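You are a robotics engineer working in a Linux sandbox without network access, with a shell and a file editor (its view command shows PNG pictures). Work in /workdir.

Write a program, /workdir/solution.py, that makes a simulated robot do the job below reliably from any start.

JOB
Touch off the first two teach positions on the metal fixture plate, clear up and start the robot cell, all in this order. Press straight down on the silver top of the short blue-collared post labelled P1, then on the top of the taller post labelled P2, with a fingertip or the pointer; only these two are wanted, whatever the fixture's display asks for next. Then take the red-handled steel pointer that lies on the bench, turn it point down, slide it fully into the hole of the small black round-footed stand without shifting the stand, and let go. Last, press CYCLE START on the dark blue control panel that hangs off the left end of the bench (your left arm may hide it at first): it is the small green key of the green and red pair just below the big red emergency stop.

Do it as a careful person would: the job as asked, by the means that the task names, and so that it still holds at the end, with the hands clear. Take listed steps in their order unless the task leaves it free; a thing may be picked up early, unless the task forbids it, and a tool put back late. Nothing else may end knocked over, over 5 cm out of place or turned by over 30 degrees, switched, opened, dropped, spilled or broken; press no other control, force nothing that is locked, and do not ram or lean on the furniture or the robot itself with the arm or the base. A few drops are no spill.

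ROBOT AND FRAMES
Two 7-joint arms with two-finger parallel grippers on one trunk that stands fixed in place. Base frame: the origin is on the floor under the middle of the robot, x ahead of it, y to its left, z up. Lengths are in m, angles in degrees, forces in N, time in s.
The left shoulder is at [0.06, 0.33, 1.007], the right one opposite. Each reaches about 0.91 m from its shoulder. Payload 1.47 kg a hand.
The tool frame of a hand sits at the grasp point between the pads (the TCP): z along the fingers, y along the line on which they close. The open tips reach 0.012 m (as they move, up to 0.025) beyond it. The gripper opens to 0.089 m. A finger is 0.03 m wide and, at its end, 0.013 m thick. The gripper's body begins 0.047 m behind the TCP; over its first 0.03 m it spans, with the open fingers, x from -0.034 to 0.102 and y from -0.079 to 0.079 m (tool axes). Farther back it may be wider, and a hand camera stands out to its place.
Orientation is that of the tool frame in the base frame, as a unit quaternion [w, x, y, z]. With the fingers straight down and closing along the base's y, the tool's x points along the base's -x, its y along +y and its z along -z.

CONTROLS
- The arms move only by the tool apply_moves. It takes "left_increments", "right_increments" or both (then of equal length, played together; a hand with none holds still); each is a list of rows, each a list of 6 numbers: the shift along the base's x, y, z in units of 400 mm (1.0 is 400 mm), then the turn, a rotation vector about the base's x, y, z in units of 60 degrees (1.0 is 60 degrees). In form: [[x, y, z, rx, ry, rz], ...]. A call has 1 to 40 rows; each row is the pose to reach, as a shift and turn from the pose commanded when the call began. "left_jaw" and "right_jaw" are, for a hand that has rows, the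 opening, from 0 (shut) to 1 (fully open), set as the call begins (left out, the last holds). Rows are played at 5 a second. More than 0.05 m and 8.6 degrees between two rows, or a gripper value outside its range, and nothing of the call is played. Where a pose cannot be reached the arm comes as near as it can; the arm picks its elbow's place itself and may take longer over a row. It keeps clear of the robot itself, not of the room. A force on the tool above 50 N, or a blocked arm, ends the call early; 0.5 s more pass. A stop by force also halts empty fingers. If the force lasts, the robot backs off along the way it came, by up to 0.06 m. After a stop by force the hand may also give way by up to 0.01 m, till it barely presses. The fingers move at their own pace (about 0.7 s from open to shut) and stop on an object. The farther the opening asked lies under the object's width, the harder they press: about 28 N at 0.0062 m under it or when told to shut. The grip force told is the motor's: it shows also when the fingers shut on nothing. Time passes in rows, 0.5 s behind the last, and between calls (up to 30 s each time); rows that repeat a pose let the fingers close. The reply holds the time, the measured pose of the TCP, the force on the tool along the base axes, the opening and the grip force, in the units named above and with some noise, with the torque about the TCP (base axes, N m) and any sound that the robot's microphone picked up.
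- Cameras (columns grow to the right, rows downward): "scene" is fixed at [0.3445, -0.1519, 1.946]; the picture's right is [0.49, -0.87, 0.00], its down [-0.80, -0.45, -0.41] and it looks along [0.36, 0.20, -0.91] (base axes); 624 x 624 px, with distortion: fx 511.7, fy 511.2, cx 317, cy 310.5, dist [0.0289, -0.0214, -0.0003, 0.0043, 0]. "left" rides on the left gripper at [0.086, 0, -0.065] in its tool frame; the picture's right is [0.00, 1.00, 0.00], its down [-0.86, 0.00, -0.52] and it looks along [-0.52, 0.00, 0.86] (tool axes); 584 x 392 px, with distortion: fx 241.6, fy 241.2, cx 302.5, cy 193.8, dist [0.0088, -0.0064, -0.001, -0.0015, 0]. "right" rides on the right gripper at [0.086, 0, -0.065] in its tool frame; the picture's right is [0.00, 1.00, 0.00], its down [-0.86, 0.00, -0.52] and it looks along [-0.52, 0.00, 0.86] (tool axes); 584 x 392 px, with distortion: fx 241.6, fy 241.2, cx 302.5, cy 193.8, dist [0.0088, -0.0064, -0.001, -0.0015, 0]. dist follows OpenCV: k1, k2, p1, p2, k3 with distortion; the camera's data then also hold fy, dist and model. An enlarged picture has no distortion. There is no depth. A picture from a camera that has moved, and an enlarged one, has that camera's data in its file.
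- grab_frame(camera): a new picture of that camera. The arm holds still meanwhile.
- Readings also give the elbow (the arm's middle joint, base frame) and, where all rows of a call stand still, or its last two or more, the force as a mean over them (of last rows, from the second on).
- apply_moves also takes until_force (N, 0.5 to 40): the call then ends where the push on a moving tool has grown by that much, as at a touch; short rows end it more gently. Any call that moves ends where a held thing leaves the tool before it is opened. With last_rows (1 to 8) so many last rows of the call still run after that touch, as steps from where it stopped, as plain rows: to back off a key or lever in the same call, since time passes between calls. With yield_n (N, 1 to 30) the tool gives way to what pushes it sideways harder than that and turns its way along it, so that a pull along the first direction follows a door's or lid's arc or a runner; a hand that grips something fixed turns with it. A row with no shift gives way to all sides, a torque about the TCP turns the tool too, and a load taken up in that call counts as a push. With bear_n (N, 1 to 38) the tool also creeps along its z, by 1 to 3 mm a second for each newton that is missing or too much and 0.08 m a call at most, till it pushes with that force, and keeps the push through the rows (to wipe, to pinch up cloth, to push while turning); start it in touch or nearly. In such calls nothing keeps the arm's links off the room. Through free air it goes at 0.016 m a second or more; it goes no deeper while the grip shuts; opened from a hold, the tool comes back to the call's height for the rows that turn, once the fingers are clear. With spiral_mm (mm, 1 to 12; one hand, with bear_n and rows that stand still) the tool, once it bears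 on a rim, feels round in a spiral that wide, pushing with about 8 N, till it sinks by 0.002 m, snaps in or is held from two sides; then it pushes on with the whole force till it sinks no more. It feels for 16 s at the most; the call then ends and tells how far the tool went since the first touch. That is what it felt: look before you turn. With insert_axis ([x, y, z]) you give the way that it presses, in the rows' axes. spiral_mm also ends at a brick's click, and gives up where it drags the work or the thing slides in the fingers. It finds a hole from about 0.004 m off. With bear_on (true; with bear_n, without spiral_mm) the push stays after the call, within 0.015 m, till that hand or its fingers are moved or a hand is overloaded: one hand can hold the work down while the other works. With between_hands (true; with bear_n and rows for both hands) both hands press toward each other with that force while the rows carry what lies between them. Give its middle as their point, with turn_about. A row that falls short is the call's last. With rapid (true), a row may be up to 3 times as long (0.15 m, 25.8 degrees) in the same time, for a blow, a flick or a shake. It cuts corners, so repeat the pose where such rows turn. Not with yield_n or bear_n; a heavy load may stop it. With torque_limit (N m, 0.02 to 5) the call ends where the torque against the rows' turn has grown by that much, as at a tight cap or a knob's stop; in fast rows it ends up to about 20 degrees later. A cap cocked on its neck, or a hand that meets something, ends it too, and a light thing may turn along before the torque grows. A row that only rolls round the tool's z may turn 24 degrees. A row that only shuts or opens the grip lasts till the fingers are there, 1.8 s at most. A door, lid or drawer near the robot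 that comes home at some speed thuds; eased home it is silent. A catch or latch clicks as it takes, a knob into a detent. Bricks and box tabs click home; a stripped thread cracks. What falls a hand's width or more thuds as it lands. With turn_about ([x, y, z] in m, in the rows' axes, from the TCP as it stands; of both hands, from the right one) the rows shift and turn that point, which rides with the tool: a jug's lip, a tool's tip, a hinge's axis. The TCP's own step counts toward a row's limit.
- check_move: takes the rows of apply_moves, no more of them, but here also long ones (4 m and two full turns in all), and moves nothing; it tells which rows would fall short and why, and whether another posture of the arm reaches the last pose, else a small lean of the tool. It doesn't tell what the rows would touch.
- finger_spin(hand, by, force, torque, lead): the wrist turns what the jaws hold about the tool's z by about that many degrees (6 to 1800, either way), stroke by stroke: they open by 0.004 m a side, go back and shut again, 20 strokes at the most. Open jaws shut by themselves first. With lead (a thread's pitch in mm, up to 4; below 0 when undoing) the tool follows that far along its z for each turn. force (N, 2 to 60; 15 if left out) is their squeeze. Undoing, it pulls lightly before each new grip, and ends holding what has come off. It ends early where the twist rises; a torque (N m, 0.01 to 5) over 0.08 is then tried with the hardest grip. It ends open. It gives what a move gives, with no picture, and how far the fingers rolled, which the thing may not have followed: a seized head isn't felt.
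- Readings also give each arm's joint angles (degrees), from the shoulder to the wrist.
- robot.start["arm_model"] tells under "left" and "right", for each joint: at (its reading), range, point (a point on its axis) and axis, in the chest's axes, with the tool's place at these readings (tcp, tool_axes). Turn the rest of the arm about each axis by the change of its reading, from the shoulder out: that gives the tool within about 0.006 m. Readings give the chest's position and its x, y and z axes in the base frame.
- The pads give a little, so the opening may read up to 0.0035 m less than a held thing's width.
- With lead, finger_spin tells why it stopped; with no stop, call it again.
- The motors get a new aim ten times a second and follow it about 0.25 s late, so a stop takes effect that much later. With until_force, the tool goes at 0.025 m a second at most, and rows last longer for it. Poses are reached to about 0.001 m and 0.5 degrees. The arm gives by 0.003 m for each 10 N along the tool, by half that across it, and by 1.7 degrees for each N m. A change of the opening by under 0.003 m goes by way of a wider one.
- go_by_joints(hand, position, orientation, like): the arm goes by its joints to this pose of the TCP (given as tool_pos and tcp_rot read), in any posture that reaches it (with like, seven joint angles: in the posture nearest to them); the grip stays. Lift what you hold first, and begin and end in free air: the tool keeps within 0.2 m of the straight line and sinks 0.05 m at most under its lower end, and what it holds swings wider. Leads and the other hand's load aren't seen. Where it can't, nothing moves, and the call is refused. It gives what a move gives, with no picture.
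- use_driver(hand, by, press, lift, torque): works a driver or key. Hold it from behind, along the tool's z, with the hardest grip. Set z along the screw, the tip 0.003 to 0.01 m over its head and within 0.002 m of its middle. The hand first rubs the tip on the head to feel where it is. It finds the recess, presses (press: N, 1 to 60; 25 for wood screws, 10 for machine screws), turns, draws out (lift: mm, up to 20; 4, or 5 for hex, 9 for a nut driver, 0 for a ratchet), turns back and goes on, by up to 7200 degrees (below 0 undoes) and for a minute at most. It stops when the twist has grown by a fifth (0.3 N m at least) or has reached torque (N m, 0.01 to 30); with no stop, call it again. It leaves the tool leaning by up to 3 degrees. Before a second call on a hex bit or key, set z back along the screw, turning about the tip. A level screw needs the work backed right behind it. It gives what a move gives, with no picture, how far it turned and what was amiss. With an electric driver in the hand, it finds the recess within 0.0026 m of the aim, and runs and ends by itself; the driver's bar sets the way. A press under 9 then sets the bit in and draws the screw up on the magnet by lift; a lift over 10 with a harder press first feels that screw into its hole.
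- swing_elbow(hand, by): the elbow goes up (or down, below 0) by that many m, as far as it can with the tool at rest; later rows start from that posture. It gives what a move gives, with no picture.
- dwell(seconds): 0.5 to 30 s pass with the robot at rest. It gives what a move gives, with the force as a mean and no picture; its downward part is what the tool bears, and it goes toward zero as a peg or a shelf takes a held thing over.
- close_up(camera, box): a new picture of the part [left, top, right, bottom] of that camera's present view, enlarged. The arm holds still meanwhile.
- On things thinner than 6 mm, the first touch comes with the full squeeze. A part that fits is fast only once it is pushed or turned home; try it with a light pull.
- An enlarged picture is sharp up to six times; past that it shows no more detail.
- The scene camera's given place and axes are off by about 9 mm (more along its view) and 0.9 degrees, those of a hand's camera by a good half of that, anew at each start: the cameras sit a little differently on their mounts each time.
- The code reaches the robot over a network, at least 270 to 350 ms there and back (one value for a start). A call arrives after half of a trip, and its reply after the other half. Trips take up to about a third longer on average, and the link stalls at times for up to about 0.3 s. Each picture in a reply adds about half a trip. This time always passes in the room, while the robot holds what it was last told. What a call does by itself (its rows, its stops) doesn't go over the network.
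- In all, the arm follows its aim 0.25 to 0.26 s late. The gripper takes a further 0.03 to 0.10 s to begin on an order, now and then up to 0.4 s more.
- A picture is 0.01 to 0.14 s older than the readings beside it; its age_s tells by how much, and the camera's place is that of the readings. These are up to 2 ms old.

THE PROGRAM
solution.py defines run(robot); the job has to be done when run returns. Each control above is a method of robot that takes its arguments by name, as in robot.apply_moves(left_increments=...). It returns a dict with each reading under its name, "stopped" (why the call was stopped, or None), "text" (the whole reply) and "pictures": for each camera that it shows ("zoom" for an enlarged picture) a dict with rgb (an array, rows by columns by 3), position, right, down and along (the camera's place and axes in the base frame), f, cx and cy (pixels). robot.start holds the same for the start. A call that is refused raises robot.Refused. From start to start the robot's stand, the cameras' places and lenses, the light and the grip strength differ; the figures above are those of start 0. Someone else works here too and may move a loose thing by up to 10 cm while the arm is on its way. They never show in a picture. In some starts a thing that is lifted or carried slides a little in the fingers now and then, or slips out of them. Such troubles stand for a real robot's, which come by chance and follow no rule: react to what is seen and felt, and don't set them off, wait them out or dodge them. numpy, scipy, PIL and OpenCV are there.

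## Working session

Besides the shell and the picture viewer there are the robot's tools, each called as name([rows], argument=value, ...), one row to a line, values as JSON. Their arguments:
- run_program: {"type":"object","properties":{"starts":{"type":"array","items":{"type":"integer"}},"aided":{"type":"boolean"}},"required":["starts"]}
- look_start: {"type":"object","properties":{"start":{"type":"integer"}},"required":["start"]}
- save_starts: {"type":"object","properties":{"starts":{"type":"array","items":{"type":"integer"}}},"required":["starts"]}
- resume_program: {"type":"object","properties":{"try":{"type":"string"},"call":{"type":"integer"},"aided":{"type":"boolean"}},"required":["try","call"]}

Start 0 reads:
time: 0.0
left_tool_pos: [0.3148, 0.059, 1.2921]
left_tcp_rot: [0.0, 0.0, 1.0, 0.0]
left_contact_force: [0.1, -0.6, -0.3]
left_wrist_torque: [-0.02, -0.01, -0.02]
left_gripper_width: 0.0889
left_grasp_force: 0.0
left_joint angles: [36.1, -3.2, 9.8, 63.6, 0.6, 119.5, -133.8]
left_elbow: [0.0824, 0.3016, 1.3058]
right_tool_pos: [0.2822, -0.152, 1.3209]
right_tcp_rot: [0.0, 0.0, 1.0, 0.0]
right_contact_force: [0.1, 0.4, 0.5]
right_wrist_torque: [0.03, -0.02, 0.01]
right_gripper_width: 0.0888
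right_grasp_force: 0.2
right_joint angles: [40.6, -14.6, -1.3, 68.6, -0.4, 126.0, -140.8]
right_elbow: [0.0427, -0.3456, 1.3026]
chest position: [0.0001, -0.0001, 1.007]
chest axes: [[1.0, 0.0, 0.0], [0.0, 1.0, 0.0], [0.0, 0.0, 1.0]]
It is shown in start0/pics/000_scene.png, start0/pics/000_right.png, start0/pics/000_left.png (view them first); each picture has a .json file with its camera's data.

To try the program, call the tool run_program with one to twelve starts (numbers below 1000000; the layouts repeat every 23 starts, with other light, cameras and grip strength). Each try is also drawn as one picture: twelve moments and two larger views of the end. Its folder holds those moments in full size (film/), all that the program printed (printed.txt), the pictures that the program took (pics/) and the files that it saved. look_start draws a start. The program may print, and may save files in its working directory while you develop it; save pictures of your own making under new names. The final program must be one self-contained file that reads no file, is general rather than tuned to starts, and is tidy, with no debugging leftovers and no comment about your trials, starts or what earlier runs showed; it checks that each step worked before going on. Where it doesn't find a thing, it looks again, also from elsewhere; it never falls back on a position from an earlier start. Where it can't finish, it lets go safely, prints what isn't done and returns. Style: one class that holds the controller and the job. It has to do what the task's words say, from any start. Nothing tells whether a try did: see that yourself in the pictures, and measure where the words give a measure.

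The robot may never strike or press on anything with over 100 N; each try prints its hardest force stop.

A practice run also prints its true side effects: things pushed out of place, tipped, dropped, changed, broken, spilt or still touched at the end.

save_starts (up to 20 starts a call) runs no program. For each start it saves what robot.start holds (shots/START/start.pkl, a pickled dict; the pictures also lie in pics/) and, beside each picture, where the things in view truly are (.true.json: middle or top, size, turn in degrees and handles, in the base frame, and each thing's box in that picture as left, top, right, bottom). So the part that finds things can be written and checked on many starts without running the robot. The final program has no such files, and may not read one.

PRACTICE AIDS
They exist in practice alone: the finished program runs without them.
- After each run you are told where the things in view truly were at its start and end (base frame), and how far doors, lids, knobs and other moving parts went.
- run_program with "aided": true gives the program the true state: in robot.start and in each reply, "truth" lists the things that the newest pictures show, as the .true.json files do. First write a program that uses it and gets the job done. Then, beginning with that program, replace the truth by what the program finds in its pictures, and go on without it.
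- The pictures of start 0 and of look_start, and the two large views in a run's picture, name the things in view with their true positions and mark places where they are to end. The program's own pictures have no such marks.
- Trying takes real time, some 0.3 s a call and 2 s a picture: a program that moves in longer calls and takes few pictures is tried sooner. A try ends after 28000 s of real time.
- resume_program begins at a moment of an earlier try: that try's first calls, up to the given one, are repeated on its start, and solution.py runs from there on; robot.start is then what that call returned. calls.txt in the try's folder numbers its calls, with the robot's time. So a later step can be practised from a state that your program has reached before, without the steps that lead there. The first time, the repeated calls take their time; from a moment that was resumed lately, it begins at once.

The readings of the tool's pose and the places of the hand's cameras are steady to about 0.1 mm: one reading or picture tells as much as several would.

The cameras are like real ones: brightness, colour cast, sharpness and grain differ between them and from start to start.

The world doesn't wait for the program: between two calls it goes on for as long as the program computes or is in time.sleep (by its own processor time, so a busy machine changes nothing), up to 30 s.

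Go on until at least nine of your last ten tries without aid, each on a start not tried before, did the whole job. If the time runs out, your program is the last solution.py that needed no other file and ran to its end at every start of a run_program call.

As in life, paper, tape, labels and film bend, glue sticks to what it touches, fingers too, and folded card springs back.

```bash
cd /workdir; ls -laR . | head -50; cat start0/pics/*.json; nproc; python3 -V
```

```text
.:
total 16
drwxr-xr-x  4 agent agent 4096 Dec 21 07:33 .
drwxr-xr-x 22 root  root  4096 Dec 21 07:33 ..
drwxr-xr-x  2 agent agent 4096 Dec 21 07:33 pics
drwxr-xr-x  3 agent agent 4096 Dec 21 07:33 start0

./pics:
total 8
drwxr-xr-x 2 agent agent 4096 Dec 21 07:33 .
drwxr-xr-x 4 agent agent 4096 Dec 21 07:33 ..

./start0:
total 12
drwxr-xr-x 3 agent agent 4096 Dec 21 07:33 .
drwxr-xr-x 4 agent agent 4096 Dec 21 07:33 ..
drwxr-xr-x 2 agent agent 4096 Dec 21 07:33 pics

./start0/pics:
total 1036
drwxr-xr-x 2 agent agent   4096 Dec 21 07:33 .
drwxr-xr-x 3 agent agent   4096 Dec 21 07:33 ..
-rw-r--r-- 1 agent agent    270 Jan  1  1970 000_left.json
-rw-r--r-- 1 agent agent 263135 Jan  1  1970 000_left.png
-rw-r--r-- 1 agent agent    274 Jan  1  1970 000_right.json
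-rw-r--r-- 1 agent agent 259385 Jan  1  1970 000_right.png
-rw-r--r-- 1 agent agent    277 Jan  1  1970 000_scene.json
-rw-r--r-- 1 agent agent 509068 Jan  1  1970 000_scene.png
{"position": [0.2288, 0.0584, 1.3564], "right": [0.0008, 1.0, 0.0015], "down": [0.856, -0.0014, 0.517], "along": [0.517, 0.0009, -0.856], "f": 241.6, "cx": 302.5, "cy": 193.8, "fy": 241.2, "dist": [0.0088, -0.0064, -0.001, -0.0015, 0], "model": "radial", "age_s": 0.037}{"position": [0.1958, -0.152, 1.3845], "right": [0.0006, 1.0, 0.0019], "down": [0.8562, -0.0015, 0.5167], "along": [0.5167, 0.0014, -0.8562], "f": 241.6, "cx": 302.5, "cy": 193.8, "fy": 241.2, "dist": [0.0088, -0.0064, -0.001, -0.0015, 0], "model": "radial", "age_s": 0.021}{"position": [0.3445, -0.1519, 1.946], "right": [0.4903, -0.8716, 0.0], "down": [-0.7957, -0.4476, -0.4082], "along": [0.3558, 0.2001, -0.9129], "f": 511.7, "cx": 317.0, "cy": 310.5, "fy": 511.2, "dist": [0.0289, -0.0214, -0.0003, 0.0043, 0], "model": "radial", "age_s": 0.049}2
Python 3.13.15
```

View /workdir/start0/pics/000_scene.png

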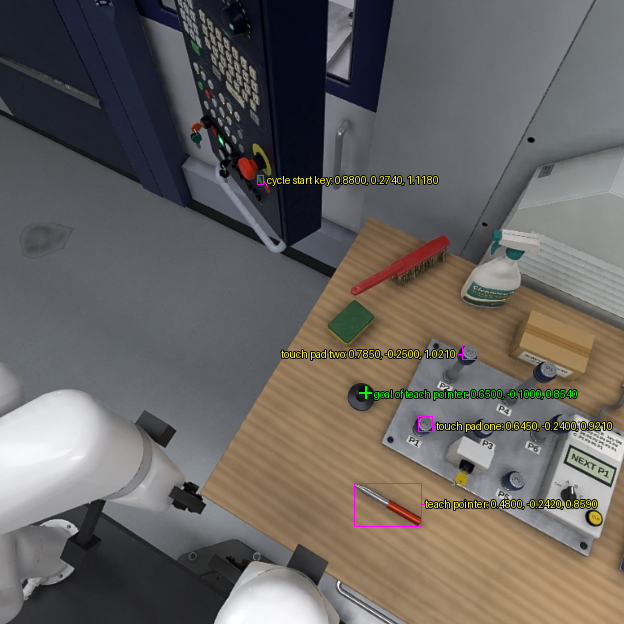

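View /workdir/start0/pics/000_left.png

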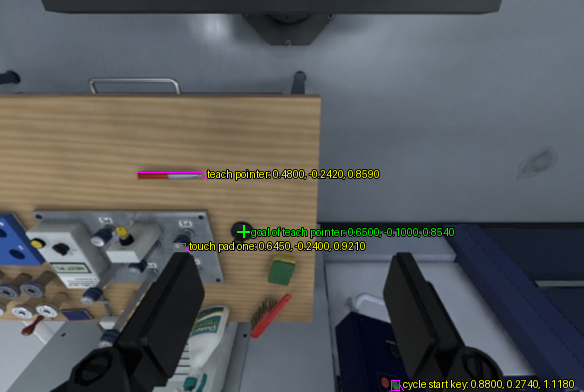

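View /workdir/start0/pics/000_right.png

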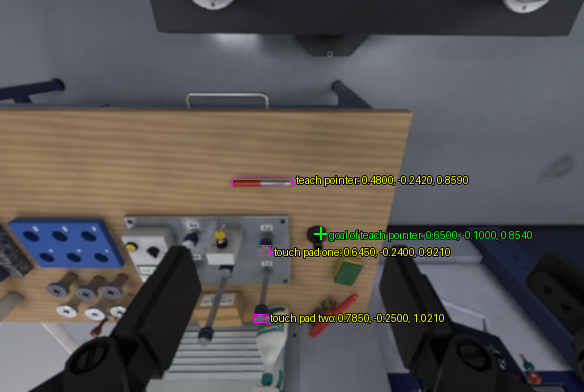

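save_starts(starts=[0,1,2,3,4,5,6,7,8,9,10,11,12,13,14,15,16,17,18,19])

```text
shots/0: start.pkl, pics/000_scene.true.json, pics/000_right.true.json, pics/000_left.true.json
shots/1: start.pkl, pics/000_scene.true.json, pics/000_right.true.json, pics/000_left.true.json
shots/2: start.pkl, pics/000_scene.true.json, pics/000_right.true.json, pics/000_left.true.json
shots/3: start.pkl, pics/000_scene.true.json, pics/000_right.true.json, pics/000_left.true.json
shots/4: start.pkl, pics/000_scene.true.json, pics/000_right.true.json, pics/000_left.true.json
shots/5: start.pkl, pics/000_scene.true.json, pics/000_right.true.json, pics/000_left.true.json
shots/6: start.pkl, pics/000_scene.true.json, pics/000_right.true.json, pics/000_left.true.json
shots/7: start.pkl, pics/000_scene.true.json, pics/000_right.true.json, pics/000_left.true.json
shots/8: start.pkl, pics/000_scene.true.json, pics/000_right.true.json, pics/000_left.true.json
shots/9: start.pkl, pics/000_scene.true.json, pics/000_right.true.json, pics/000_left.true.json
shots/10: start.pkl, pics/000_scene.true.json, pics/000_right.true.json, pics/000_left.true.json
shots/11: start.pkl, pics/000_scene.true.json, pics/000_right.true.json, pics/000_left.true.json
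shots/12: start.pkl, pics/000_scene.true.json, pics/000_right.true.json, pics/000_left.true.json
shots/13: start.pkl, pics/000_scene.true.json, pics/000_right.true.json, pics/000_left.true.json
shots/14: start.pkl, pics/000_scene.true.json, pics/000_right.true.json, pics/000_left.true.json
shots/15: start.pkl, pics/000_scene.true.json, pics/000_right.true.json, pics/000_left.true.json
shots/16: start.pkl, pics/000_scene.true.json, pics/000_right.true.json, pics/000_left.true.json
shots/17: start.pkl, pics/000_scene.true.json, pics/000_right.true.json, pics/000_left.true.json
shots/18: start.pkl, pics/000_scene.true.json, pics/000_right.true.json, pics/000_left.true.json
shots/19: start.pkl, pics/000_scene.true.json, pics/000_right.true.json, pics/000_left.true.json
```

```bash
cd /workdir; ls -R shots | head -40; cat shots/0/pics/*.true.json
```

```text
shots:
0
1
10
11
12
13
14
15
16
17
18
19
2
3
4
5
6
7
8
9

shots/0:
pics
start.pkl

shots/0/pics:
000_left.json
000_left.png
000_left.true.json
000_right.json
000_right.png
000_right.true.json
000_scene.json
000_scene.png
000_scene.true.json

shots/1:
pics
start.pkl
{"time_s": 0.0, "things": [{"name": "touch pad one", "centre": [0.645, -0.24, 0.921], "handles": [[0.645, -0.24, 0.925]], "moves": "slides", "axis": [0.0, 0.0, -1.0], "now": -0.0, "shut_open": [0.0, 0.005], "box": [173, 243, 185, 251]}, {"name": "touch pad two", "centre": [0.785, -0.25, 1.021], "handles": [[0.785, -0.25, 1.025]], "moves": "slides", "axis": [0.0, 0.0, -1.0], "now": -0.0, "shut_open": [0.0, 0.005]}, {"name": "teach pointer", "centre": [0.48, -0.242, 0.859], "size": [0.018, 0.018, 0.145], "yaw": 0.0, "tilt": 90, "foot_top_z": [0.85, 0.868], "box": [137, 172, 203, 179]}, {"name": "pointer stand", "top": [0.65, -0.1, 0.854], "size": [0.019, 0.019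], "yaw": -90.0}, {"name": "cycle start key", "centre": [0.88, 0.274, 1.118], "handles": [[0.878, 0.275, 1.118]], "moves": "slides", "axis": [0.9, -0.44, 0.0], "now": -0.0, "shut_open": [0.0, 0.002], "box": [391, 380, 399, 390]}]}{"time_s": 0.0, "things": [{"name": "touch pad one", "centre": [0.645, -0.24, 0.921], "handles": [[0.645, -0.24, 0.925]], "moves": "slides", "axis": [0.0, 0.0, -1.0], "now": -0.0, "shut_open": [0.0, 0.005], "box": [259, 245, 270, 255]}, {"name": "touch pad two", "centre": [0.785, -0.25, 1.021], "handles": [[0.785, -0.25, 1.025]], "moves": "slides", "axis": [0.0, 0.0, -1.0], "now": -0.0, "shut_open": [0.0, 0.005], "box": [254, 314, 266, 322]}, {"name": "teach pointer", "centre": [0.48, -0.242, 0.859], "size": [0.018, 0.018, 0.145], "yaw": 0.0, "tilt": 90, "foot_top_z": [0.85, 0.868], "box": [232, 179, 292, 187]}, {"name": "pointer stand", "top": [0.65, -0.1, 0.854], "size": [0.019, 0.019], "yaw": -90.0}, {"name": "cycle start key", "centre": [0.88, 0.274, 1.118], "handles": [[0.878, 0.275, 1.118]], "moves": "slides", "axis": [0.9, -0.44, 0.0], "now": -0.0, "shut_open": [0.0, 0.002]}]}{"time_s": 0.0, "things": [{"name": "touch pad one", "centre": [0.645, -0.24, 0.921], "handles": [[0.645, -0.24, 0.925]], "moves": "slides", "axis": [0.0, 0.0, -1.0], "now": -0.0, "shut_open": [0.0, 0.005], "box": [418, 416, 432, 431]}, {"name": "touch pad two", "centre": [0.785, -0.25, 1.021], "handles": [[0.785, -0.25, 1.025]], "moves": "slides", "axis": [0.0, 0.0, -1.0], "now": -0.0, "shut_open": [0.0, 0.005], "box": [462, 345, 477, 359]}, {"name": "teach pointer", "centre": [0.48, -0.242, 0.859], "size": [0.018, 0.018, 0.145], "yaw": 0.0, "tilt": 90, "foot_top_z": [0.85, 0.868], "box": [354, 483, 421, 526]}, {"name": "pointer stand", "top": [0.65, -0.1, 0.854], "size":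 [0.019, 0.019], "yaw": -90.0}, {"name": "cycle start key", "centre": [0.88, 0.274, 1.118], "handles": [[0.878, 0.275, 1.118]], "moves": "slides", "axis": [0.9, -0.44, 0.0], "now": -0.0, "shut_open": [0.0, 0.002], "box": [257, 175, 263, 184]}]}
```

save_starts(starts=[20,21,22,23,24,25,26,27,28,29,30,31,32,33,34,35,36,37,38,39])

```text
shots/20: start.pkl, pics/000_scene.true.json, pics/000_right.true.json, pics/000_left.true.json
shots/21: start.pkl, pics/000_scene.true.json, pics/000_right.true.json, pics/000_left.true.json
shots/22: start.pkl, pics/000_scene.true.json, pics/000_right.true.json, pics/000_left.true.json
shots/23: start.pkl, pics/000_scene.true.json, pics/000_right.true.json, pics/000_left.true.json
shots/24: start.pkl, pics/000_scene.true.json, pics/000_right.true.json, pics/000_left.true.json
shots/25: start.pkl, pics/000_scene.true.json, pics/000_right.true.json, pics/000_left.true.json
shots/26: start.pkl, pics/000_scene.true.json, pics/000_right.true.json, pics/000_left.true.json
shots/27: start.pkl, pics/000_scene.true.json, pics/000_right.true.json, pics/000_left.true.json
shots/28: start.pkl, pics/000_scene.true.json, pics/000_right.true.json, pics/000_left.true.json
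shots/29: start.pkl, pics/000_scene.true.json, pics/000_right.true.json, pics/000_left.true.json
shots/30: start.pkl, pics/000_scene.true.json, pics/000_right.true.json, pics/000_left.true.json
shots/31: start.pkl, pics/000_scene.true.json, pics/000_right.true.json, pics/000_left.true.json
shots/32: start.pkl, pics/000_scene.true.json, pics/000_right.true.json, pics/000_left.true.json
shots/33: start.pkl, pics/000_scene.true.json, pics/000_right.true.json, pics/000_left.true.json
shots/34: start.pkl, pics/000_scene.true.json, pics/000_right.true.json, pics/000_left.true.json
shots/35: start.pkl, pics/000_scene.true.json, pics/000_right.true.json, pics/000_left.true.json
shots/36: start.pkl, pics/000_scene.true.json, pics/000_right.true.json, pics/000_left.true.json
shots/37: start.pkl, pics/000_scene.true.json, pics/000_right.true.json, pics/000_left.true.json
shots/38: start.pkl, pics/000_scene.true.json, pics/000_right.true.json, pics/000_left.true.json
shots/39: start.pkl, pics/000_scene.true.json, pics/000_right.true.json, pics/000_left.true.json
```

```bash
cd /workdir; cat > tbl.py <<'E'
import json,pickle,sys,glob,numpy as np
for s in range(40):
    T={}
    for c in ('scene','left','right'):
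        for t in json.load(open(f'shots/{s}/pics/000_{c}.true.json'))['things']: T.setdefault(t['name'],t)
    d=pickle.load(open(f'shots/{s}/start.pkl','rb'))
    g=lambda n,k:T.get(n,{}).get(k)
    print(s,'P1',g('touch pad one','centre'),'P2',g('touch pad two','centre'),'ptr',g('teach pointer','centre'),g('teach pointer','yaw'),g('teach pointer','size'),'st',g('pointer stand','top'),g('pointer stand','yaw'),'key',g('cycle start key','centre'),g('cycle start key','axis'))
for s in range(40):
    d=pickle.load(open(f'shots/{s}/start.pkl','rb'))
    print(s,d['left_tool_pos'],d['right_tool_pos'],d['left_tcp_rot'],d['chest position'],d['pictures']['scene']['position'],d['pictures']['scene']['along'],d['pictures']['scene']['f'],d['pictures']['right']['f'])
d=pickle.load(open(f'shots/0/start.pkl','rb'))
for k,v in d.items():
    if k=='pictures':
        for c,p in v.items(): print(c,{a:(b if a!='rgb' else b.shape) for a,b in p.items()})
    else: print(repr(k),v)
E
python3 tbl.py
```

```text
0 P1 [0.645, -0.24, 0.921] P2 [0.785, -0.25, 1.021] ptr [0.48, -0.242, 0.859] 0.0 [0.018, 0.018, 0.145] st [0.65, -0.1, 0.854] -90.0 key [0.88, 0.274, 1.118] [0.9, -0.44, 0.0]
1 P1 [0.595, -0.29, 0.921] P2 [0.735, -0.3, 1.021] ptr [0.43, -0.293, 0.859] 0.0 [0.018, 0.018, 0.145] st [0.6, -0.15, 0.854] -90.0 key [0.83, 0.224, 1.118] [0.9, -0.44, 0.0]
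2 P1 [0.595, -0.24, 0.921] P2 [0.735, -0.25, 1.021] ptr [0.43, -0.243, 0.859] 0.0 [0.018, 0.018, 0.145] st [0.6, -0.1, 0.854] -90.0 key [0.83, 0.274, 1.118] [0.9, -0.44, 0.0]
3 P1 [0.645, -0.24, 0.921] P2 [0.785, -0.25, 1.021] ptr [0.48, -0.243, 0.859] 0.0 [0.018, 0.018, 0.145] st [0.65, -0.1, 0.854] -90.0 key [0.88, 0.274, 1.118] [0.9, -0.44, 0.0]
4 P1 [0.595, -0.29, 0.921] P2 [0.735, -0.3, 1.021] ptr [0.43, -0.292, 0.859] 0.0 [0.018, 0.018, 0.145] st [0.6, -0.15, 0.854] -90.0 key [0.83, 0.224, 1.118] [0.9, -0.44, 0.0]
5 P1 [0.595, -0.24, 0.921] P2 [0.735, -0.25, 1.021] ptr [0.43, -0.242, 0.859] 0.0 [0.018, 0.018, 0.145] st [0.6, -0.1, 0.854] -90.0 key [0.83, 0.274, 1.118] [0.9, -0.44, 0.0]
6 P1 [0.645, -0.24, 0.921] P2 [0.785, -0.25, 1.021] ptr [0.48, -0.242, 0.859] 0.0 [0.018, 0.018, 0.145] st [0.65, -0.1, 0.854] -90.0 key [0.88, 0.274, 1.118] [0.9, -0.44, 0.0]
7 P1 [0.595, -0.29, 0.921] P2 [0.735, -0.3, 1.021] ptr [0.43, -0.292, 0.859] 0.0 [0.018, 0.018, 0.145] st [0.6, -0.15, 0.854] -90.0 key [0.83, 0.224, 1.118] [0.9, -0.44, 0.0]
8 P1 [0.595, -0.24, 0.921] P2 [0.735, -0.25, 1.021] ptr [0.43, -0.243, 0.859] 0.0 [0.018, 0.018, 0.145] st [0.6, -0.1, 0.854] -90.0 key [0.83, 0.274, 1.118] [0.9, -0.44, 0.0]
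9 P1 [0.645, -0.24, 0.921] P2 [0.785, -0.25, 1.021] ptr [0.48, -0.243, 0.859] 0.0 [0.018, 0.018, 0.145] st [0.65, -0.1, 0.854] -90.0 key [0.88, 0.274, 1.118] [0.9, -0.44, 0.0]
10 P1 [0.595, -0.29, 0.921] P2 [0.735, -0.3, 1.021] ptr [0.43, -0.293, 0.859] 0.0 [0.018, 0.018, 0.145] st [0.6, -0.15, 0.854] -90.0 key [0.83, 0.224, 1.118] [0.9, -0.44, 0.0]
11 P1 [0.595, -0.24, 0.921] P2 [0.735, -0.25, 1.021] ptr [0.43, -0.243, 0.859] 0.0 [0.018, 0.018, 0.145] st [0.6, -0.1, 0.854] -90.0 key None None
12 P1 [0.645, -0.24, 0.921] P2 [0.785, -0.25, 1.021] ptr [0.48, -0.243, 0.859] 0.0 [0.018, 0.018, 0.145] st [0.65, -0.1, 0.854] -90.0 key None None
13 P1 [0.595, -0.29, 0.921] P2 [0.735, -0.3, 1.021] ptr [0.43, -0.293, 0.859] 0.0 [0.018, 0.018, 0.145] st [0.6, -0.15, 0.854] -90.0 key None None
14 P1 [0.595, -0.24, 0.921] P2 [0.735, -0.25, 1.021] ptr [0.43, -0.243, 0.859] 0.0 [0.018, 0.018, 0.145] st [0.6, -0.1, 0.854] -90.0 key [0.83, 0.274, 1.118] [0.9, -0.44, 0.0]
15 P1 [0.595, -0.29, 0.921] P2 [0.735, -0.3, 1.021] ptr [0.43, -0.292, 0.859] 0.0 [0.018, 0.018, 0.145] st [0.6, -0.15, 0.854] -90.0 key [0.83, 0.224, 1.118] [0.9, -0.44, 0.0]
16 P1 [0.595, -0.24, 0.921] P2 [0.735, -0.25, 1.021] ptr [0.43, -0.242, 0.859] 0.0 [0.018, 0.018, 0.145] st [0.6, -0.1, 0.854] -90.0 key [0.83, 0.274, 1.118] [0.9, -0.44, 0.0]
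17 P1 [0.595, -0.24, 0.921] P2 [0.735, -0.25, 1.021] ptr [0.43, -0.243, 0.859] 0.0 [0.018, 0.018, 0.145] st [0.6, -0.1, 0.854] -90.0 key [0.83, 0.274, 1.118] [0.9, -0.44, 0.0]
18 P1 [0.595, -0.24, 0.921] P2 [0.735, -0.25, 1.021] ptr [0.43, -0.243, 0.859] 0.0 [0.018, 0.018, 0.145] st [0.6, -0.1, 0.854] -90.0 key [0.83, 0.274, 1.118] [0.9, -0.44, 0.0]
19 P1 [0.595, -0.24, 0.921] P2 [0.735, -0.25, 1.021] ptr [0.43, -0.242, 0.859] 0.0 [0.018, 0.018, 0.145] st [0.6, -0.1, 0.854] -90.0 key [0.83, 0.274, 1.118] [0.9, -0.44, 0.0]
20 P1 [0.595, -0.24, 0.921] P2 [0.735, -0.25, 1.021] ptr [0.43, -0.243, 0.859] 0.0 [0.018, 0.018, 0.145] st [0.6, -0.1, 0.854] -90.0 key [0.83, 0.274, 1.118] [0.9, -0.44, 0.0]
21 P1 [0.595, -0.24, 0.921] P2 [0.735, -0.25, 1.021] ptr [0.43, -0.242, 0.859] 0.0 [0.018, 0.018, 0.145] st [0.6, -0.1, 0.854] -90.0 key [0.83, 0.274, 1.118] [0.9, -0.44, 0.0]
22 P1 [0.595, -0.24, 0.921] P2 [0.735, -0.25, 1.021] ptr [0.43, -0.243, 0.859] 0.0 [0.018, 0.018, 0.145] st [0.6, -0.1, 0.854] -90.0 key [0.83, 0.274, 1.118] [0.9, -0.44, 0.0]
23 P1 [0.645, -0.24, 0.921] P2 [0.785, -0.25, 1.021] ptr [0.48, -0.242, 0.859] 0.0 [0.018, 0.018, 0.145] st [0.65, -0.1, 0.854] -90.0 key [0.88, 0.274, 1.118] [0.9, -0.44, 0.0]
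24 P1 [0.595, -0.29, 0.921] P2 [0.735, -0.3, 1.021] ptr [0.43, -0.292, 0.859] 0.0 [0.018, 0.018, 0.145] st [0.6, -0.15, 0.854] -90.0 key [0.83, 0.224, 1.118] [0.9, -0.44, 0.0]
25 P1 [0.595, -0.24, 0.921] P2 [0.735, -0.25, 1.021] ptr [0.43, -0.243, 0.859] 0.0 [0.018, 0.018, 0.145] st [0.6, -0.1, 0.854] -90.0 key [0.83, 0.274, 1.118] [0.9, -0.44, 0.0]
26 P1 [0.645, -0.24, 0.921] P2 [0.785, -0.25, 1.021] ptr [0.48, -0.242, 0.859] 0.0 [0.018, 0.018, 0.145] st [0.65, -0.1, 0.854] -90.0 key [0.88, 0.274, 1.118] [0.9, -0.44, 0.0]
27 P1 [0.595, -0.29, 0.921] P2 [0.735, -0.3, 1.021] ptr [0.43, -0.292, 0.859] 0.0 [0.018, 0.018, 0.145] st [0.6, -0.15, 0.854] -90.0 key [0.83, 0.224, 1.118] [0.9, -0.44, 0.0]
28 P1 [0.595, -0.24, 0.921] P2 [0.735, -0.25, 1.021] ptr [0.43, -0.243, 0.859] 0.0 [0.018, 0.018, 0.145] st [0.6, -0.1, 0.854] -90.0 key [0.83, 0.274, 1.118] [0.9, -0.44, 0.0]
29 P1 [0.645, -0.24, 0.921] P2 [0.785, -0.25, 1.021] ptr [0.48, -0.243, 0.859] 0.0 [0.018, 0.018, 0.145] st [0.65, -0.1, 0.854] -90.0 key None None
30 P1 [0.595, -0.29, 0.921] P2 [0.735, -0.3, 1.021] ptr [0.43, -0.293, 0.859] 0.0 [0.018, 0.018, 0.145] st [0.6, -0.15, 0.854] -90.0 key [0.83, 0.224, 1.118] [0.9, -0.44, 0.0]
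31 P1 [0.595, -0.24, 0.921] P2 [0.735, -0.25, 1.021] ptr [0.43, -0.243, 0.859] 0.0 [0.018, 0.018, 0.145] st [0.6, -0.1, 0.854] -90.0 key [0.83, 0.274, 1.118] [0.9, -0.44, 0.0]
32 P1 [0.645, -0.24, 0.921] P2 [0.785, -0.25, 1.021] ptr [0.48, -0.242, 0.859] 0.0 [0.018, 0.018, 0.145] st [0.65, -0.1, 0.854] -90.0 key [0.88, 0.274, 1.118] [0.9, -0.44, 0.0]
33 P1 [0.595, -0.29, 0.921] P2 [0.735, -0.3, 1.021] ptr [0.43, -0.293, 0.859] 0.0 [0.018, 0.018, 0.145] st [0.6, -0.15, 0.854] -90.0 key [0.83, 0.224, 1.118] [0.9, -0.44, 0.0]
34 P1 [0.595, -0.24, 0.921] P2 [0.735, -0.25, 1.021] ptr [0.43, -0.243, 0.859] 0.0 [0.018, 0.018, 0.145] st [0.6, -0.1, 0.854] -90.0 key [0.83, 0.274, 1.118] [0.9, -0.44, 0.0]
35 P1 [0.645, -0.24, 0.921] P2 [0.785, -0.25, 1.021] ptr [0.48, -0.242, 0.859] 0.0 [0.018, 0.018, 0.145] st [0.65, -0.1, 0.854] -90.0 key [0.88, 0.274, 1.118] [0.9, -0.44, 0.0]
36 P1 [0.595, -0.29, 0.921] P2 [0.735, -0.3, 1.021] ptr [0.43, -0.292, 0.859] 0.0 [0.018, 0.018, 0.145] st [0.6, -0.15, 0.854] -90.0 key [0.83, 0.224, 1.118] [0.9, -0.44, 0.0]
37 P1 [0.595, -0.24, 0.921] P2 [0.735, -0.25, 1.021] ptr [0.43, -0.242, 0.859] 0.0 [0.018, 0.018, 0.145] st [0.6, -0.1, 0.854] -90.0 key [0.83, 0.274, 1.118] [0.9, -0.44, 0.0]
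38 P1 [0.595, -0.29, 0.921] P2 [0.735, -0.3, 1.021] ptr [0.43, -0.293, 0.859] 0.0 [0.018, 0.018, 0.145] st [0.6, -0.15, 0.854] -90.0 key [0.83, 0.224, 1.118] [0.9, -0.44, 0.0]
39 P1 [0.595, -0.24, 0.921] P2 [0.735, -0.25, 1.021] ptr [0.43, -0.242, 0.859] 0.0 [0.018, 0.018, 0.145] st [0.6, -0.1, 0.854] -90.0 key [0.83, 0.274, 1.118] [0.9, -0.44, 0.0]
0 [0.3148, 0.059, 1.2921] [0.2822, -0.152, 1.3209] [0.0, 0.0, 1.0, 0.0] [0.0001, -0.0001, 1.007] [ 0.3445 -0.1519  1.946 ] [ 0.3558  0.2001 -0.9129] 511.7 241.6
1 [0.3099, 0.0822, 1.2549] [0.2775, -0.1599, 1.2951] [0.0, 0.0, 1.0, 0.0] [-0.0001, -0.0002, 1.0069] [ 0.4296 -0.0549  2.0002] [ 0.1759  0.053  -0.983 ] 488.1 241.6
2 [0.3059, 0.0948, 1.255] [0.3309, -0.2095, 1.2548] [0.0, 0.0, 1.0, 0.0] [0.0, -0.0, 1.0072] [0.7372 0.295  1.947 ] [-0.1851 -0.2967 -0.9369] 591.8 241.6
3 [0.3109, 0.0773, 1.2899] [0.3428, -0.1896, 1.2551] [0.0, 0.0, 1.0, 0.0] [0.0001, 0.0001, 1.0071] [ 0.5844 -0.241   1.9587] [ 0.1259  0.3184 -0.9396] 521.4 241.6
4 [0.3135, 0.0669, 1.2551] [0.3322, -0.2075, 1.2551] [0.0, 0.0, 1.0, 0.0] [0.0, -0.0, 1.0071] [ 0.5476 -0.3165  1.9622] [ 0.0822  0.352  -0.9324] 533.8 241.6
5 [0.3072, 0.0908, 1.255] [0.3158, -0.2316, 1.2809] [0.0, 0.0, 1.0, 0.0] [-0.0, -0.0002, 1.007] [0.4419 0.0256 1.9976] [ 0.1461  0.0282 -0.9889] 484.1 241.6
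6 [0.304, 0.1013, 1.2819] [0.3296, -0.2109, 1.2549] [0.0, 0.0, 1.0, 0.0] [-0.0002, 0.0001, 1.0072] [ 0.4008 -0.1227  1.965 ] [ 0.2921  0.1667 -0.9418] 502.2 241.6
7 [0.3137, 0.0645, 1.2549] [0.3363, -0.2005, 1.2549] [0.0, 0.0, 1.0, 0.0] [-0.0001, -0.0, 1.0068] [ 0.4718 -0.2477  1.9783] [ 0.1834  0.2626 -0.9473] 542.4 241.6
8 [0.2999, 0.1125, 1.2915] [0.3549, -0.1656, 1.2551] [-0.001, 0.0, 1.0, -0.001] [-0.0001, -0.0001, 1.007] [0.7099 0.2904 1.952 ] [-0.152  -0.2933 -0.9439] 592.3 241.6
9 [0.3018, 0.1073, 1.2934] [0.3409, -0.1928, 1.2552] [0.0, 0.0, 1.0, 0.0] [0.0001, 0.0001, 1.0071] [ 0.4039 -0.0062  1.9778] [ 0.2638  0.0575 -0.9629] 506.8 241.6
10 [0.4591, 0.0582, 1.2548] [0.3216, -0.2238, 1.2779] [0.0, 0.0, 1.0, 0.0] [0.0, 0.0, 1.0071] [ 0.4878 -0.3931  2.3041] [ 0.1077  0.3032 -0.9468] 745.4 241.6
11 [0.305, 0.0982, 1.255] [0.3514, -0.1729, 1.255] [0.0, 0.0, 1.0, 0.0] [0.0, 0.0001, 1.007] [ 0.6057 -0.1715  1.9835] [-0.0502  0.2533 -0.9661] 542.2 241.6
12 [0.3083, 0.0875, 1.2549] [0.3204, -0.2253, 1.255] [0.0, 0.0, 1.0, 0.0] [-0.0002, 0.0, 1.0069] [ 0.564  -0.2372  1.9591] [ 0.1386  0.3106 -0.9404] 522.3 241.6
13 [0.3155, 0.0554, 1.255] [0.3301, -0.2111, 1.2549] [0.0, 0.0, 1.0, 0.0] [-0.0, -0.0001, 1.0071] [ 0.483  -0.0895  2.0075] [ 0.1658  0.1034 -0.9807] 495.9 241.6
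14 [0.3133, 0.0668, 1.255] [0.2715, -0.1698, 1.3203] [0.002, 0.0, 1.0, 0.0] [0.0, -0.0001, 1.0072] [ 0.5239 -0.1805  1.9773] [ 0.1279  0.2558 -0.9582] 533.9 241.6
15 [0.4591, 0.0586, 1.255] [0.3279, -0.2142, 1.2551] [0.0, 0.0, 1.0, 0.0] [-0.0, -0.0, 1.0071] [0.7055 0.2891 1.9535] [-0.1505 -0.3403 -0.9282] 632.3 241.6
16 [0.3153, 0.0576, 1.2828] [0.3199, -0.2255, 1.255] [0.0, 0.0, 1.0, 0.0] [0.0002, 0.0001, 1.0071] [ 0.4057 -0.0208  1.9909] [ 0.2019  0.0665 -0.9771] 494.2 241.6
17 [0.3126, 0.0702, 1.2549] [0.2662, -0.1783, 1.32] [0.0, 0.0, 1.0, 0.0] [-0.0, 0.0001, 1.0071] [ 0.4535 -0.0378  1.9939] [ 0.1649  0.0702 -0.9838] 479.6 241.6
18 [0.3111, 0.0768, 1.255] [0.3515, -0.1725, 1.2549] [0.0, 0.0, 1.0, 0.0] [0.0, -0.0001, 1.007] [ 0.4218 -0.0364  1.9926] [ 0.2291  0.0932 -0.9689] 498.5 241.6
19 [0.3114, 0.0761, 1.255] [0.285, -0.1467, 1.3147] [0.0, 0.0, 1.0, 0.0] [0.0001, -0.0, 1.0069] [ 0.4453 -0.0373  1.9943] [ 0.1694  0.0719 -0.9829] 485.5 241.6
20 [0.31, 0.0808, 1.255] [0.3173, -0.2296, 1.2892] [0.0, 0.0, 1.0, 0.0] [-0.0001, 0.0001, 1.007] [0.4615 0.0154 2.0005] [ 0.121   0.0365 -0.992 ] 468.5 241.6
21 [0.3662, 0.1392, 1.255] [0.3258, -0.2174, 1.2551] [0.0, 0.0, 1.0, 0.0] [-0.0001, -0.0, 1.0071] [0.4171 0.0088 1.9947] [ 0.1802  0.0439 -0.9826] 486.3 241.6
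22 [0.3092, 0.083, 1.255] [0.3254, -0.2183, 1.2794] [0.0, 0.0, 1.0, 0.0] [-0.0001, 0.0, 1.0072] [4.8140e-01 4.0000e-04 2.0024e+00] [ 0.1062  0.0381 -0.9936] 483.3 241.6
23 [0.3082, 0.0876, 1.255] [0.3201, -0.2256, 1.2551] [0.0, 0.0, 1.0, 0.0] [0.0001, -0.0, 1.007] [ 0.4387 -0.0175  1.9844] [ 0.2236  0.0619 -0.9727] 502.1 241.6
24 [0.3157, 0.0548, 1.2778] [0.3045, -0.2469, 1.2813] [0.0, 0.0, 1.0, 0.0] [0.0001, -0.0, 1.0069] [ 0.4483 -0.0736  2.0035] [ 0.1628  0.0674 -0.9844] 483.7 241.6
25 [0.3089, 0.0848, 1.2916] [0.2756, -0.1635, 1.3004] [0.0, 0.0, 1.0, 0.0] [0.0, 0.0, 1.007] [ 0.3413 -0.1639  1.9554] [ 0.3105  0.2134 -0.9263] 514.4 241.6
26 [0.3009, 0.1102, 1.2765] [0.2856, -0.1454, 1.2898] [0.0, 0.0, 1.0, 0.0] [0.0001, 0.0001, 1.0067] [ 0.3076 -0.3352  2.26  ] [ 0.2825  0.2878 -0.9151] 762.9 241.6
27 [0.3085, 0.087, 1.2548] [0.3361, -0.201, 1.2548] [0.0, 0.0, 1.0, 0.0] [0.0001, 0.0, 1.0069] [ 0.4135 -0.0286  2.0002] [ 0.2068  0.0412 -0.9775] 491.6 241.6
28 [0.3063, 0.0939, 1.2913] [0.3414, -0.192, 1.255] [0.0, 0.0, 1.0, 0.0] [-0.0003, -0.0, 1.0072] [ 0.4457 -0.0697  1.993 ] [ 0.209   0.1286 -0.9694] 502.8 241.6
29 [0.3077, 0.0893, 1.2549] [0.2684, -0.1746, 1.3055] [0.0, 0.0, 1.0, 0.0] [0.0, -0.0001, 1.007] [ 0.5461 -0.2818  2.3115] [ 0.1011  0.2596 -0.9604] 748.3 241.6
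30 [0.3188, 0.0329, 1.324] [0.3211, -0.2239, 1.2551] [0.0, 0.0, 1.0, -0.001] [-0.0, -0.0001, 1.007] [ 0.447  -0.2117  1.9845] [ 0.2067  0.2234 -0.9525] 546.3 241.6
31 [0.3137, 0.066, 1.2549] [0.2803, -0.1553, 1.2975] [0.0, 0.0, 1.0, -0.001] [0.0, 0.0001, 1.007] [ 0.3749 -0.206   1.9528] [ 0.2836  0.2586 -0.9234] 534.3 241.6
32 [0.3658, 0.1395, 1.2551] [0.3349, -0.2025, 1.255] [0.0, 0.0, 1.0, 0.0] [-0.0002, 0.0001, 1.007] [ 0.4551 -0.1045  1.9799] [ 0.2314  0.1452 -0.962 ] 500.3 241.6
33 [0.3155, 0.0561, 1.255] [0.2705, -0.1718, 1.3166] [0.0, 0.0, 1.0, 0.0] [-0.0001, -0.0, 1.0069] [ 0.4107 -0.1596  1.986 ] [ 0.2325  0.161  -0.9592] 499.4 241.6
34 [0.3068, 0.0924, 1.2551] [0.2647, -0.1805, 1.3013] [0.0, 0.0, 1.0, 0.0] [0.0001, -0.0, 1.0071] [ 0.2568 -0.3623  2.2516] [ 0.2828  0.3077 -0.9085] 753.5 241.6
35 [0.3096, 0.0822, 1.2551] [0.2872, -0.1423, 1.3197] [0.0, 0.0, 1.0, -0.001] [0.0, -0.0, 1.007] [ 0.5364 -0.1418  1.9799] [ 0.1618  0.2005 -0.9662] 524.7 241.6
36 [0.308, 0.0879, 1.2548] [0.2968, -0.255, 1.3008] [0.0, 0.0, 1.0, 0.0] [-0.0001, -0.0001, 1.0071] [0.6167 0.3278 1.9414] [-0.0176 -0.4131 -0.9105] 552.7 241.6
37 [0.3135, 0.0657, 1.255] [0.3379, -0.1979, 1.2548] [0.0, 0.0, 1.0, 0.0] [0.0001, 0.0002, 1.0069] [ 0.5153 -0.1484  1.9888] [ 0.1392  0.2212 -0.9652] 548.3 241.6
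38 [0.3122, 0.0725, 1.255] [0.2645, -0.1805, 1.2977] [0.0, 0.0, 1.0, 0.0] [0.0001, -0.0001, 1.007] [ 0.4932 -0.1586  1.995 ] [ 0.1514  0.1704 -0.9737] 544.0 241.6
39 [0.3663, 0.1372, 1.2549] [0.3359, -0.2012, 1.255] [0.001, 0.0, 1.0, 0.0] [0.0001, -0.0002, 1.0069] [ 0.3995 -0.2426  1.9497] [ 0.2582  0.2963 -0.9195] 541.2 241.6
'stopped' None
'text' time: 0.0
left_tool_pos: [0.3148, 0.059, 1.2921]
left_tcp_rot: [0.0, 0.0, 1.0, 0.0]
left_contact_force: [0.1, -0.6, -0.3]
left_wrist_torque: [-0.02, -0.01, -0.02]
left_gripper_width: 0.0889
left_grasp_force: 0.0
left_joint angles: [36.1, -3.2, 9.8, 63.6, 0.6, 119.5, -133.8]
left_elbow: [0.0824, 0.3016, 1.3058]
right_tool_pos: [0.2822, -0.152, 1.3209]
right_tcp_rot: [0.0, 0.0, 1.0, 0.0]
right_contact_force: [0.1, 0.4, 0.5]
right_wrist_torque: [0.03, -0.02, 0.01]
right_gripper_width: 0.0888
right_grasp_force: 0.2
right_joint angles: [40.6, -14.6, -1.3, 68.6, -0.4, 126.0, -140.8]
right_elbow: [0.0427, -0.3456, 1.3026]
chest position: [0.0001, -0.0001, 1.007]
chest axes: [[1.0, 0.0, 0.0], [0.0, 1.0, 0.0], [0.0, 0.0, 1.0]]
'time' 0.0
'left_tool_pos' [0.3148, 0.059, 1.2921]
'left_tcp_rot' [0.0, 0.0, 1.0, 0.0]
'left_contact_force' [0.1, -0.6, -0.3]
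'left_wrist_torque' [-0.02, -0.01, -0.02]
'left_gripper_width' 0.0889
'left_grasp_force' 0.0
'left_joint angles' [36.1, -3.2, 9.8, 63.6, 0.6, 119.5, -133.8]
'left_elbow' [0.0824, 0.3016, 1.3058]
'right_tool_pos' [0.2822, -0.152, 1.3209]
'right_tcp_rot' [0.0, 0.0, 1.0, 0.0]
'right_contact_force' [0.1, 0.4, 0.5]
'right_wrist_torque' [0.03, -0.02, 0.01]
'right_gripper_width' 0.0888
'right_grasp_force' 0.2
'right_joint angles' [40.6, -14.6, -1.3, 68.6, -0.4, 126.0, -140.8]
'right_elbow' [0.0427, -0.3456, 1.3026]
'chest position' [0.0001, -0.0001, 1.007]
'chest axes' [[1.0, 0.0, 0.0], [0.0, 1.0, 0.0], [0.0, 0.0, 1.0]]
scene {'position': array([ 0.3445, -0.1519,  1.946 ]), 'right': array([ 0.4903, -0.8716,  0.    ]), 'down': array([-0.7957, -0.4476, -0.4082]), 'along': array([ 0.3558,  0.2001, -0.9129]), 'f': 511.7, 'cx': 317.0, 'cy': 310.5, 'fy': 511.2, 'dist': array([ 0.0289, -0.0214, -0.0003,  0.0043,  0.    ]), 'model': 'radial', 'age_s': 0.049, 'rgb': (624, 624, 3)}
right {'position': array([ 0.1958, -0.152 ,  1.3845]), 'right': array([6.0e-04, 1.0e+00, 1.9e-03]), 'down': array([ 0.8562, -0.0015,  0.5167]), 'along': array([ 0.5167,  0.0014, -0.8562]), 'f': 241.6, 'cx': 302.5, 'cy': 193.8, 'fy': 241.2, 'dist': array([ 0.0088, -0.0064, -0.001 , -0.0015,  0.    ]), 'model': 'radial', 'age_s': 0.021, 'rgb': (392, 584, 3)}
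left {'position': array([0.2288, 0.0584, 1.3564]), 'right': array([8.0e-04, 1.0e+00, 1.5e-03]), 'down': array([ 0.856 , -0.0014,  0.517 ]), 'along': array([ 0.517 ,  0.0009, -0.856 ]), 'f': 241.6, 'cx': 302.5, 'cy': 193.8, 'fy': 241.2, 'dist': array([ 0.0088, -0.0064, -0.001 , -0.0015,  0.    ]), 'model': 'radial', 'age_s': 0.037, 'rgb': (392, 584, 3)}
'arm_model' {'left': {'at': [36.1, -3.24, 9.81, 63.64, 0.63, 119.55, -133.79], 'range': [[-175.0, 175.0], [-116.0, 118.0], [-175.0, 175.0], [-3.0, 181.0], [-175.0, 175.0], [-95.0, 178.0], [-175.0, 175.0]], 'point': [[0.06, 0.33, 0.0], [0.06, 0.33, 0.0], [0.0466, 0.3397, 0.2925], [0.0831, 0.3021, 0.2955], [0.2622, 0.114, 0.5318], [0.2622, 0.114, 0.5318], [0.3148, 0.0591, 0.4348]], 'axis': [[0.0, 0.0, -1.0], [0.5892, 0.808, 0.0], [0.0456, -0.0332, -0.9984], [0.718, 0.6959, 0.0096], [-0.6021, 0.628, -0.4931], [0.7218, 0.6921, 0.0001], [0.0, -0.0001, 1.0]], 'slides': [False, False, False, False, False, False, False], 'tcp': [0.3148, 0.0592, 0.285], 'tool_axes': [[-1.0, -0.0002, 0.0], [-0.0002, 1.0, 0.0001], [0.0, 0.0001, -1.0]]}, 'right': {'at': [40.62, -14.61, -1.29, 68.65, -0.36, 125.96, -140.84], 'range': [[-175.0, 175.0], [-116.0, 118.0], [-175.0, 175.0], [-3.0, 181.0], [-175.0, 175.0], [-95.0, 178.0], [-175.0, 175.0]], 'point': [[0.06, -0.33, 0.0], [0.06, -0.33, 0.0], [0.0039, -0.3781, 0.2835], [0.0432, -0.346, 0.2968], [0.2233, -0.2001, 0.5606], [0.2233, -0.2001, 0.5606], [0.2822, -0.1521, 0.4636]], 'axis': [[0.0, 0.0, 1.0], [-0.6511, 0.759, 0.0], [-0.1915, -0.1642, 0.9677], [-0.6344, 0.773, 0.0057], [0.6278, 0.5109, 0.5872], [-0.6315, 0.7754, 0.0005], [-0.0004, 0.0004, -1.0]], 'slides': [False, False, False, False, False, False, False], 'tcp': [0.2821, -0.152, 0.3138], 'tool_axes': [[-1.0, -0.0001, 0.0004], [-0.0001, 1.0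, 0.0004], [-0.0004, 0.0004, -1.0]]}}
```

```bash
cd /workdir; cat > mont.py <<'E'
import sys
from PIL import Image, ImageDraw
def mont(files,out,cols,scale=1.0,labels=None):
    ims=[Image.open(f).convert('RGB') if isinstance(f,str) else f for f in files]
    ims=[i.resize((int(i.width*scale),int(i.height*scale)),Image.LANCZOS) for i in ims]
    w=max(i.width for i in ims);h=max(i.height for i in ims)
    M=Image.new('RGB',(w*cols,h*((len(ims)+cols-1)//cols)))
    for k,i in enumerate(ims):
        M.paste(i,(k%cols*w,k//cols*h))
        lab=labels[k] if labels else (files[k][-40:] if isinstance(files[k],str) else str(k))
        ImageDraw.Draw(M).text((k%cols*w+3,k//cols*h+3),str(lab),fill=(255,255,0))
    M.save(out)
if __name__=='__main__':
    mont(sys.argv[4:],sys.argv[1],int(sys.argv[2]),float(sys.argv[3]))
E
mkdir -p v; python3 mont.py v/a.png 3 0.9 shots/{1,2,3,4,5,10,11,13,15}/pics/000_scene.png; python3 mont.py v/b.png 3 1 shots/{1,2,3,4,5,10,11,13,15}/pics/000_right.png
```

```text
(no output)
```

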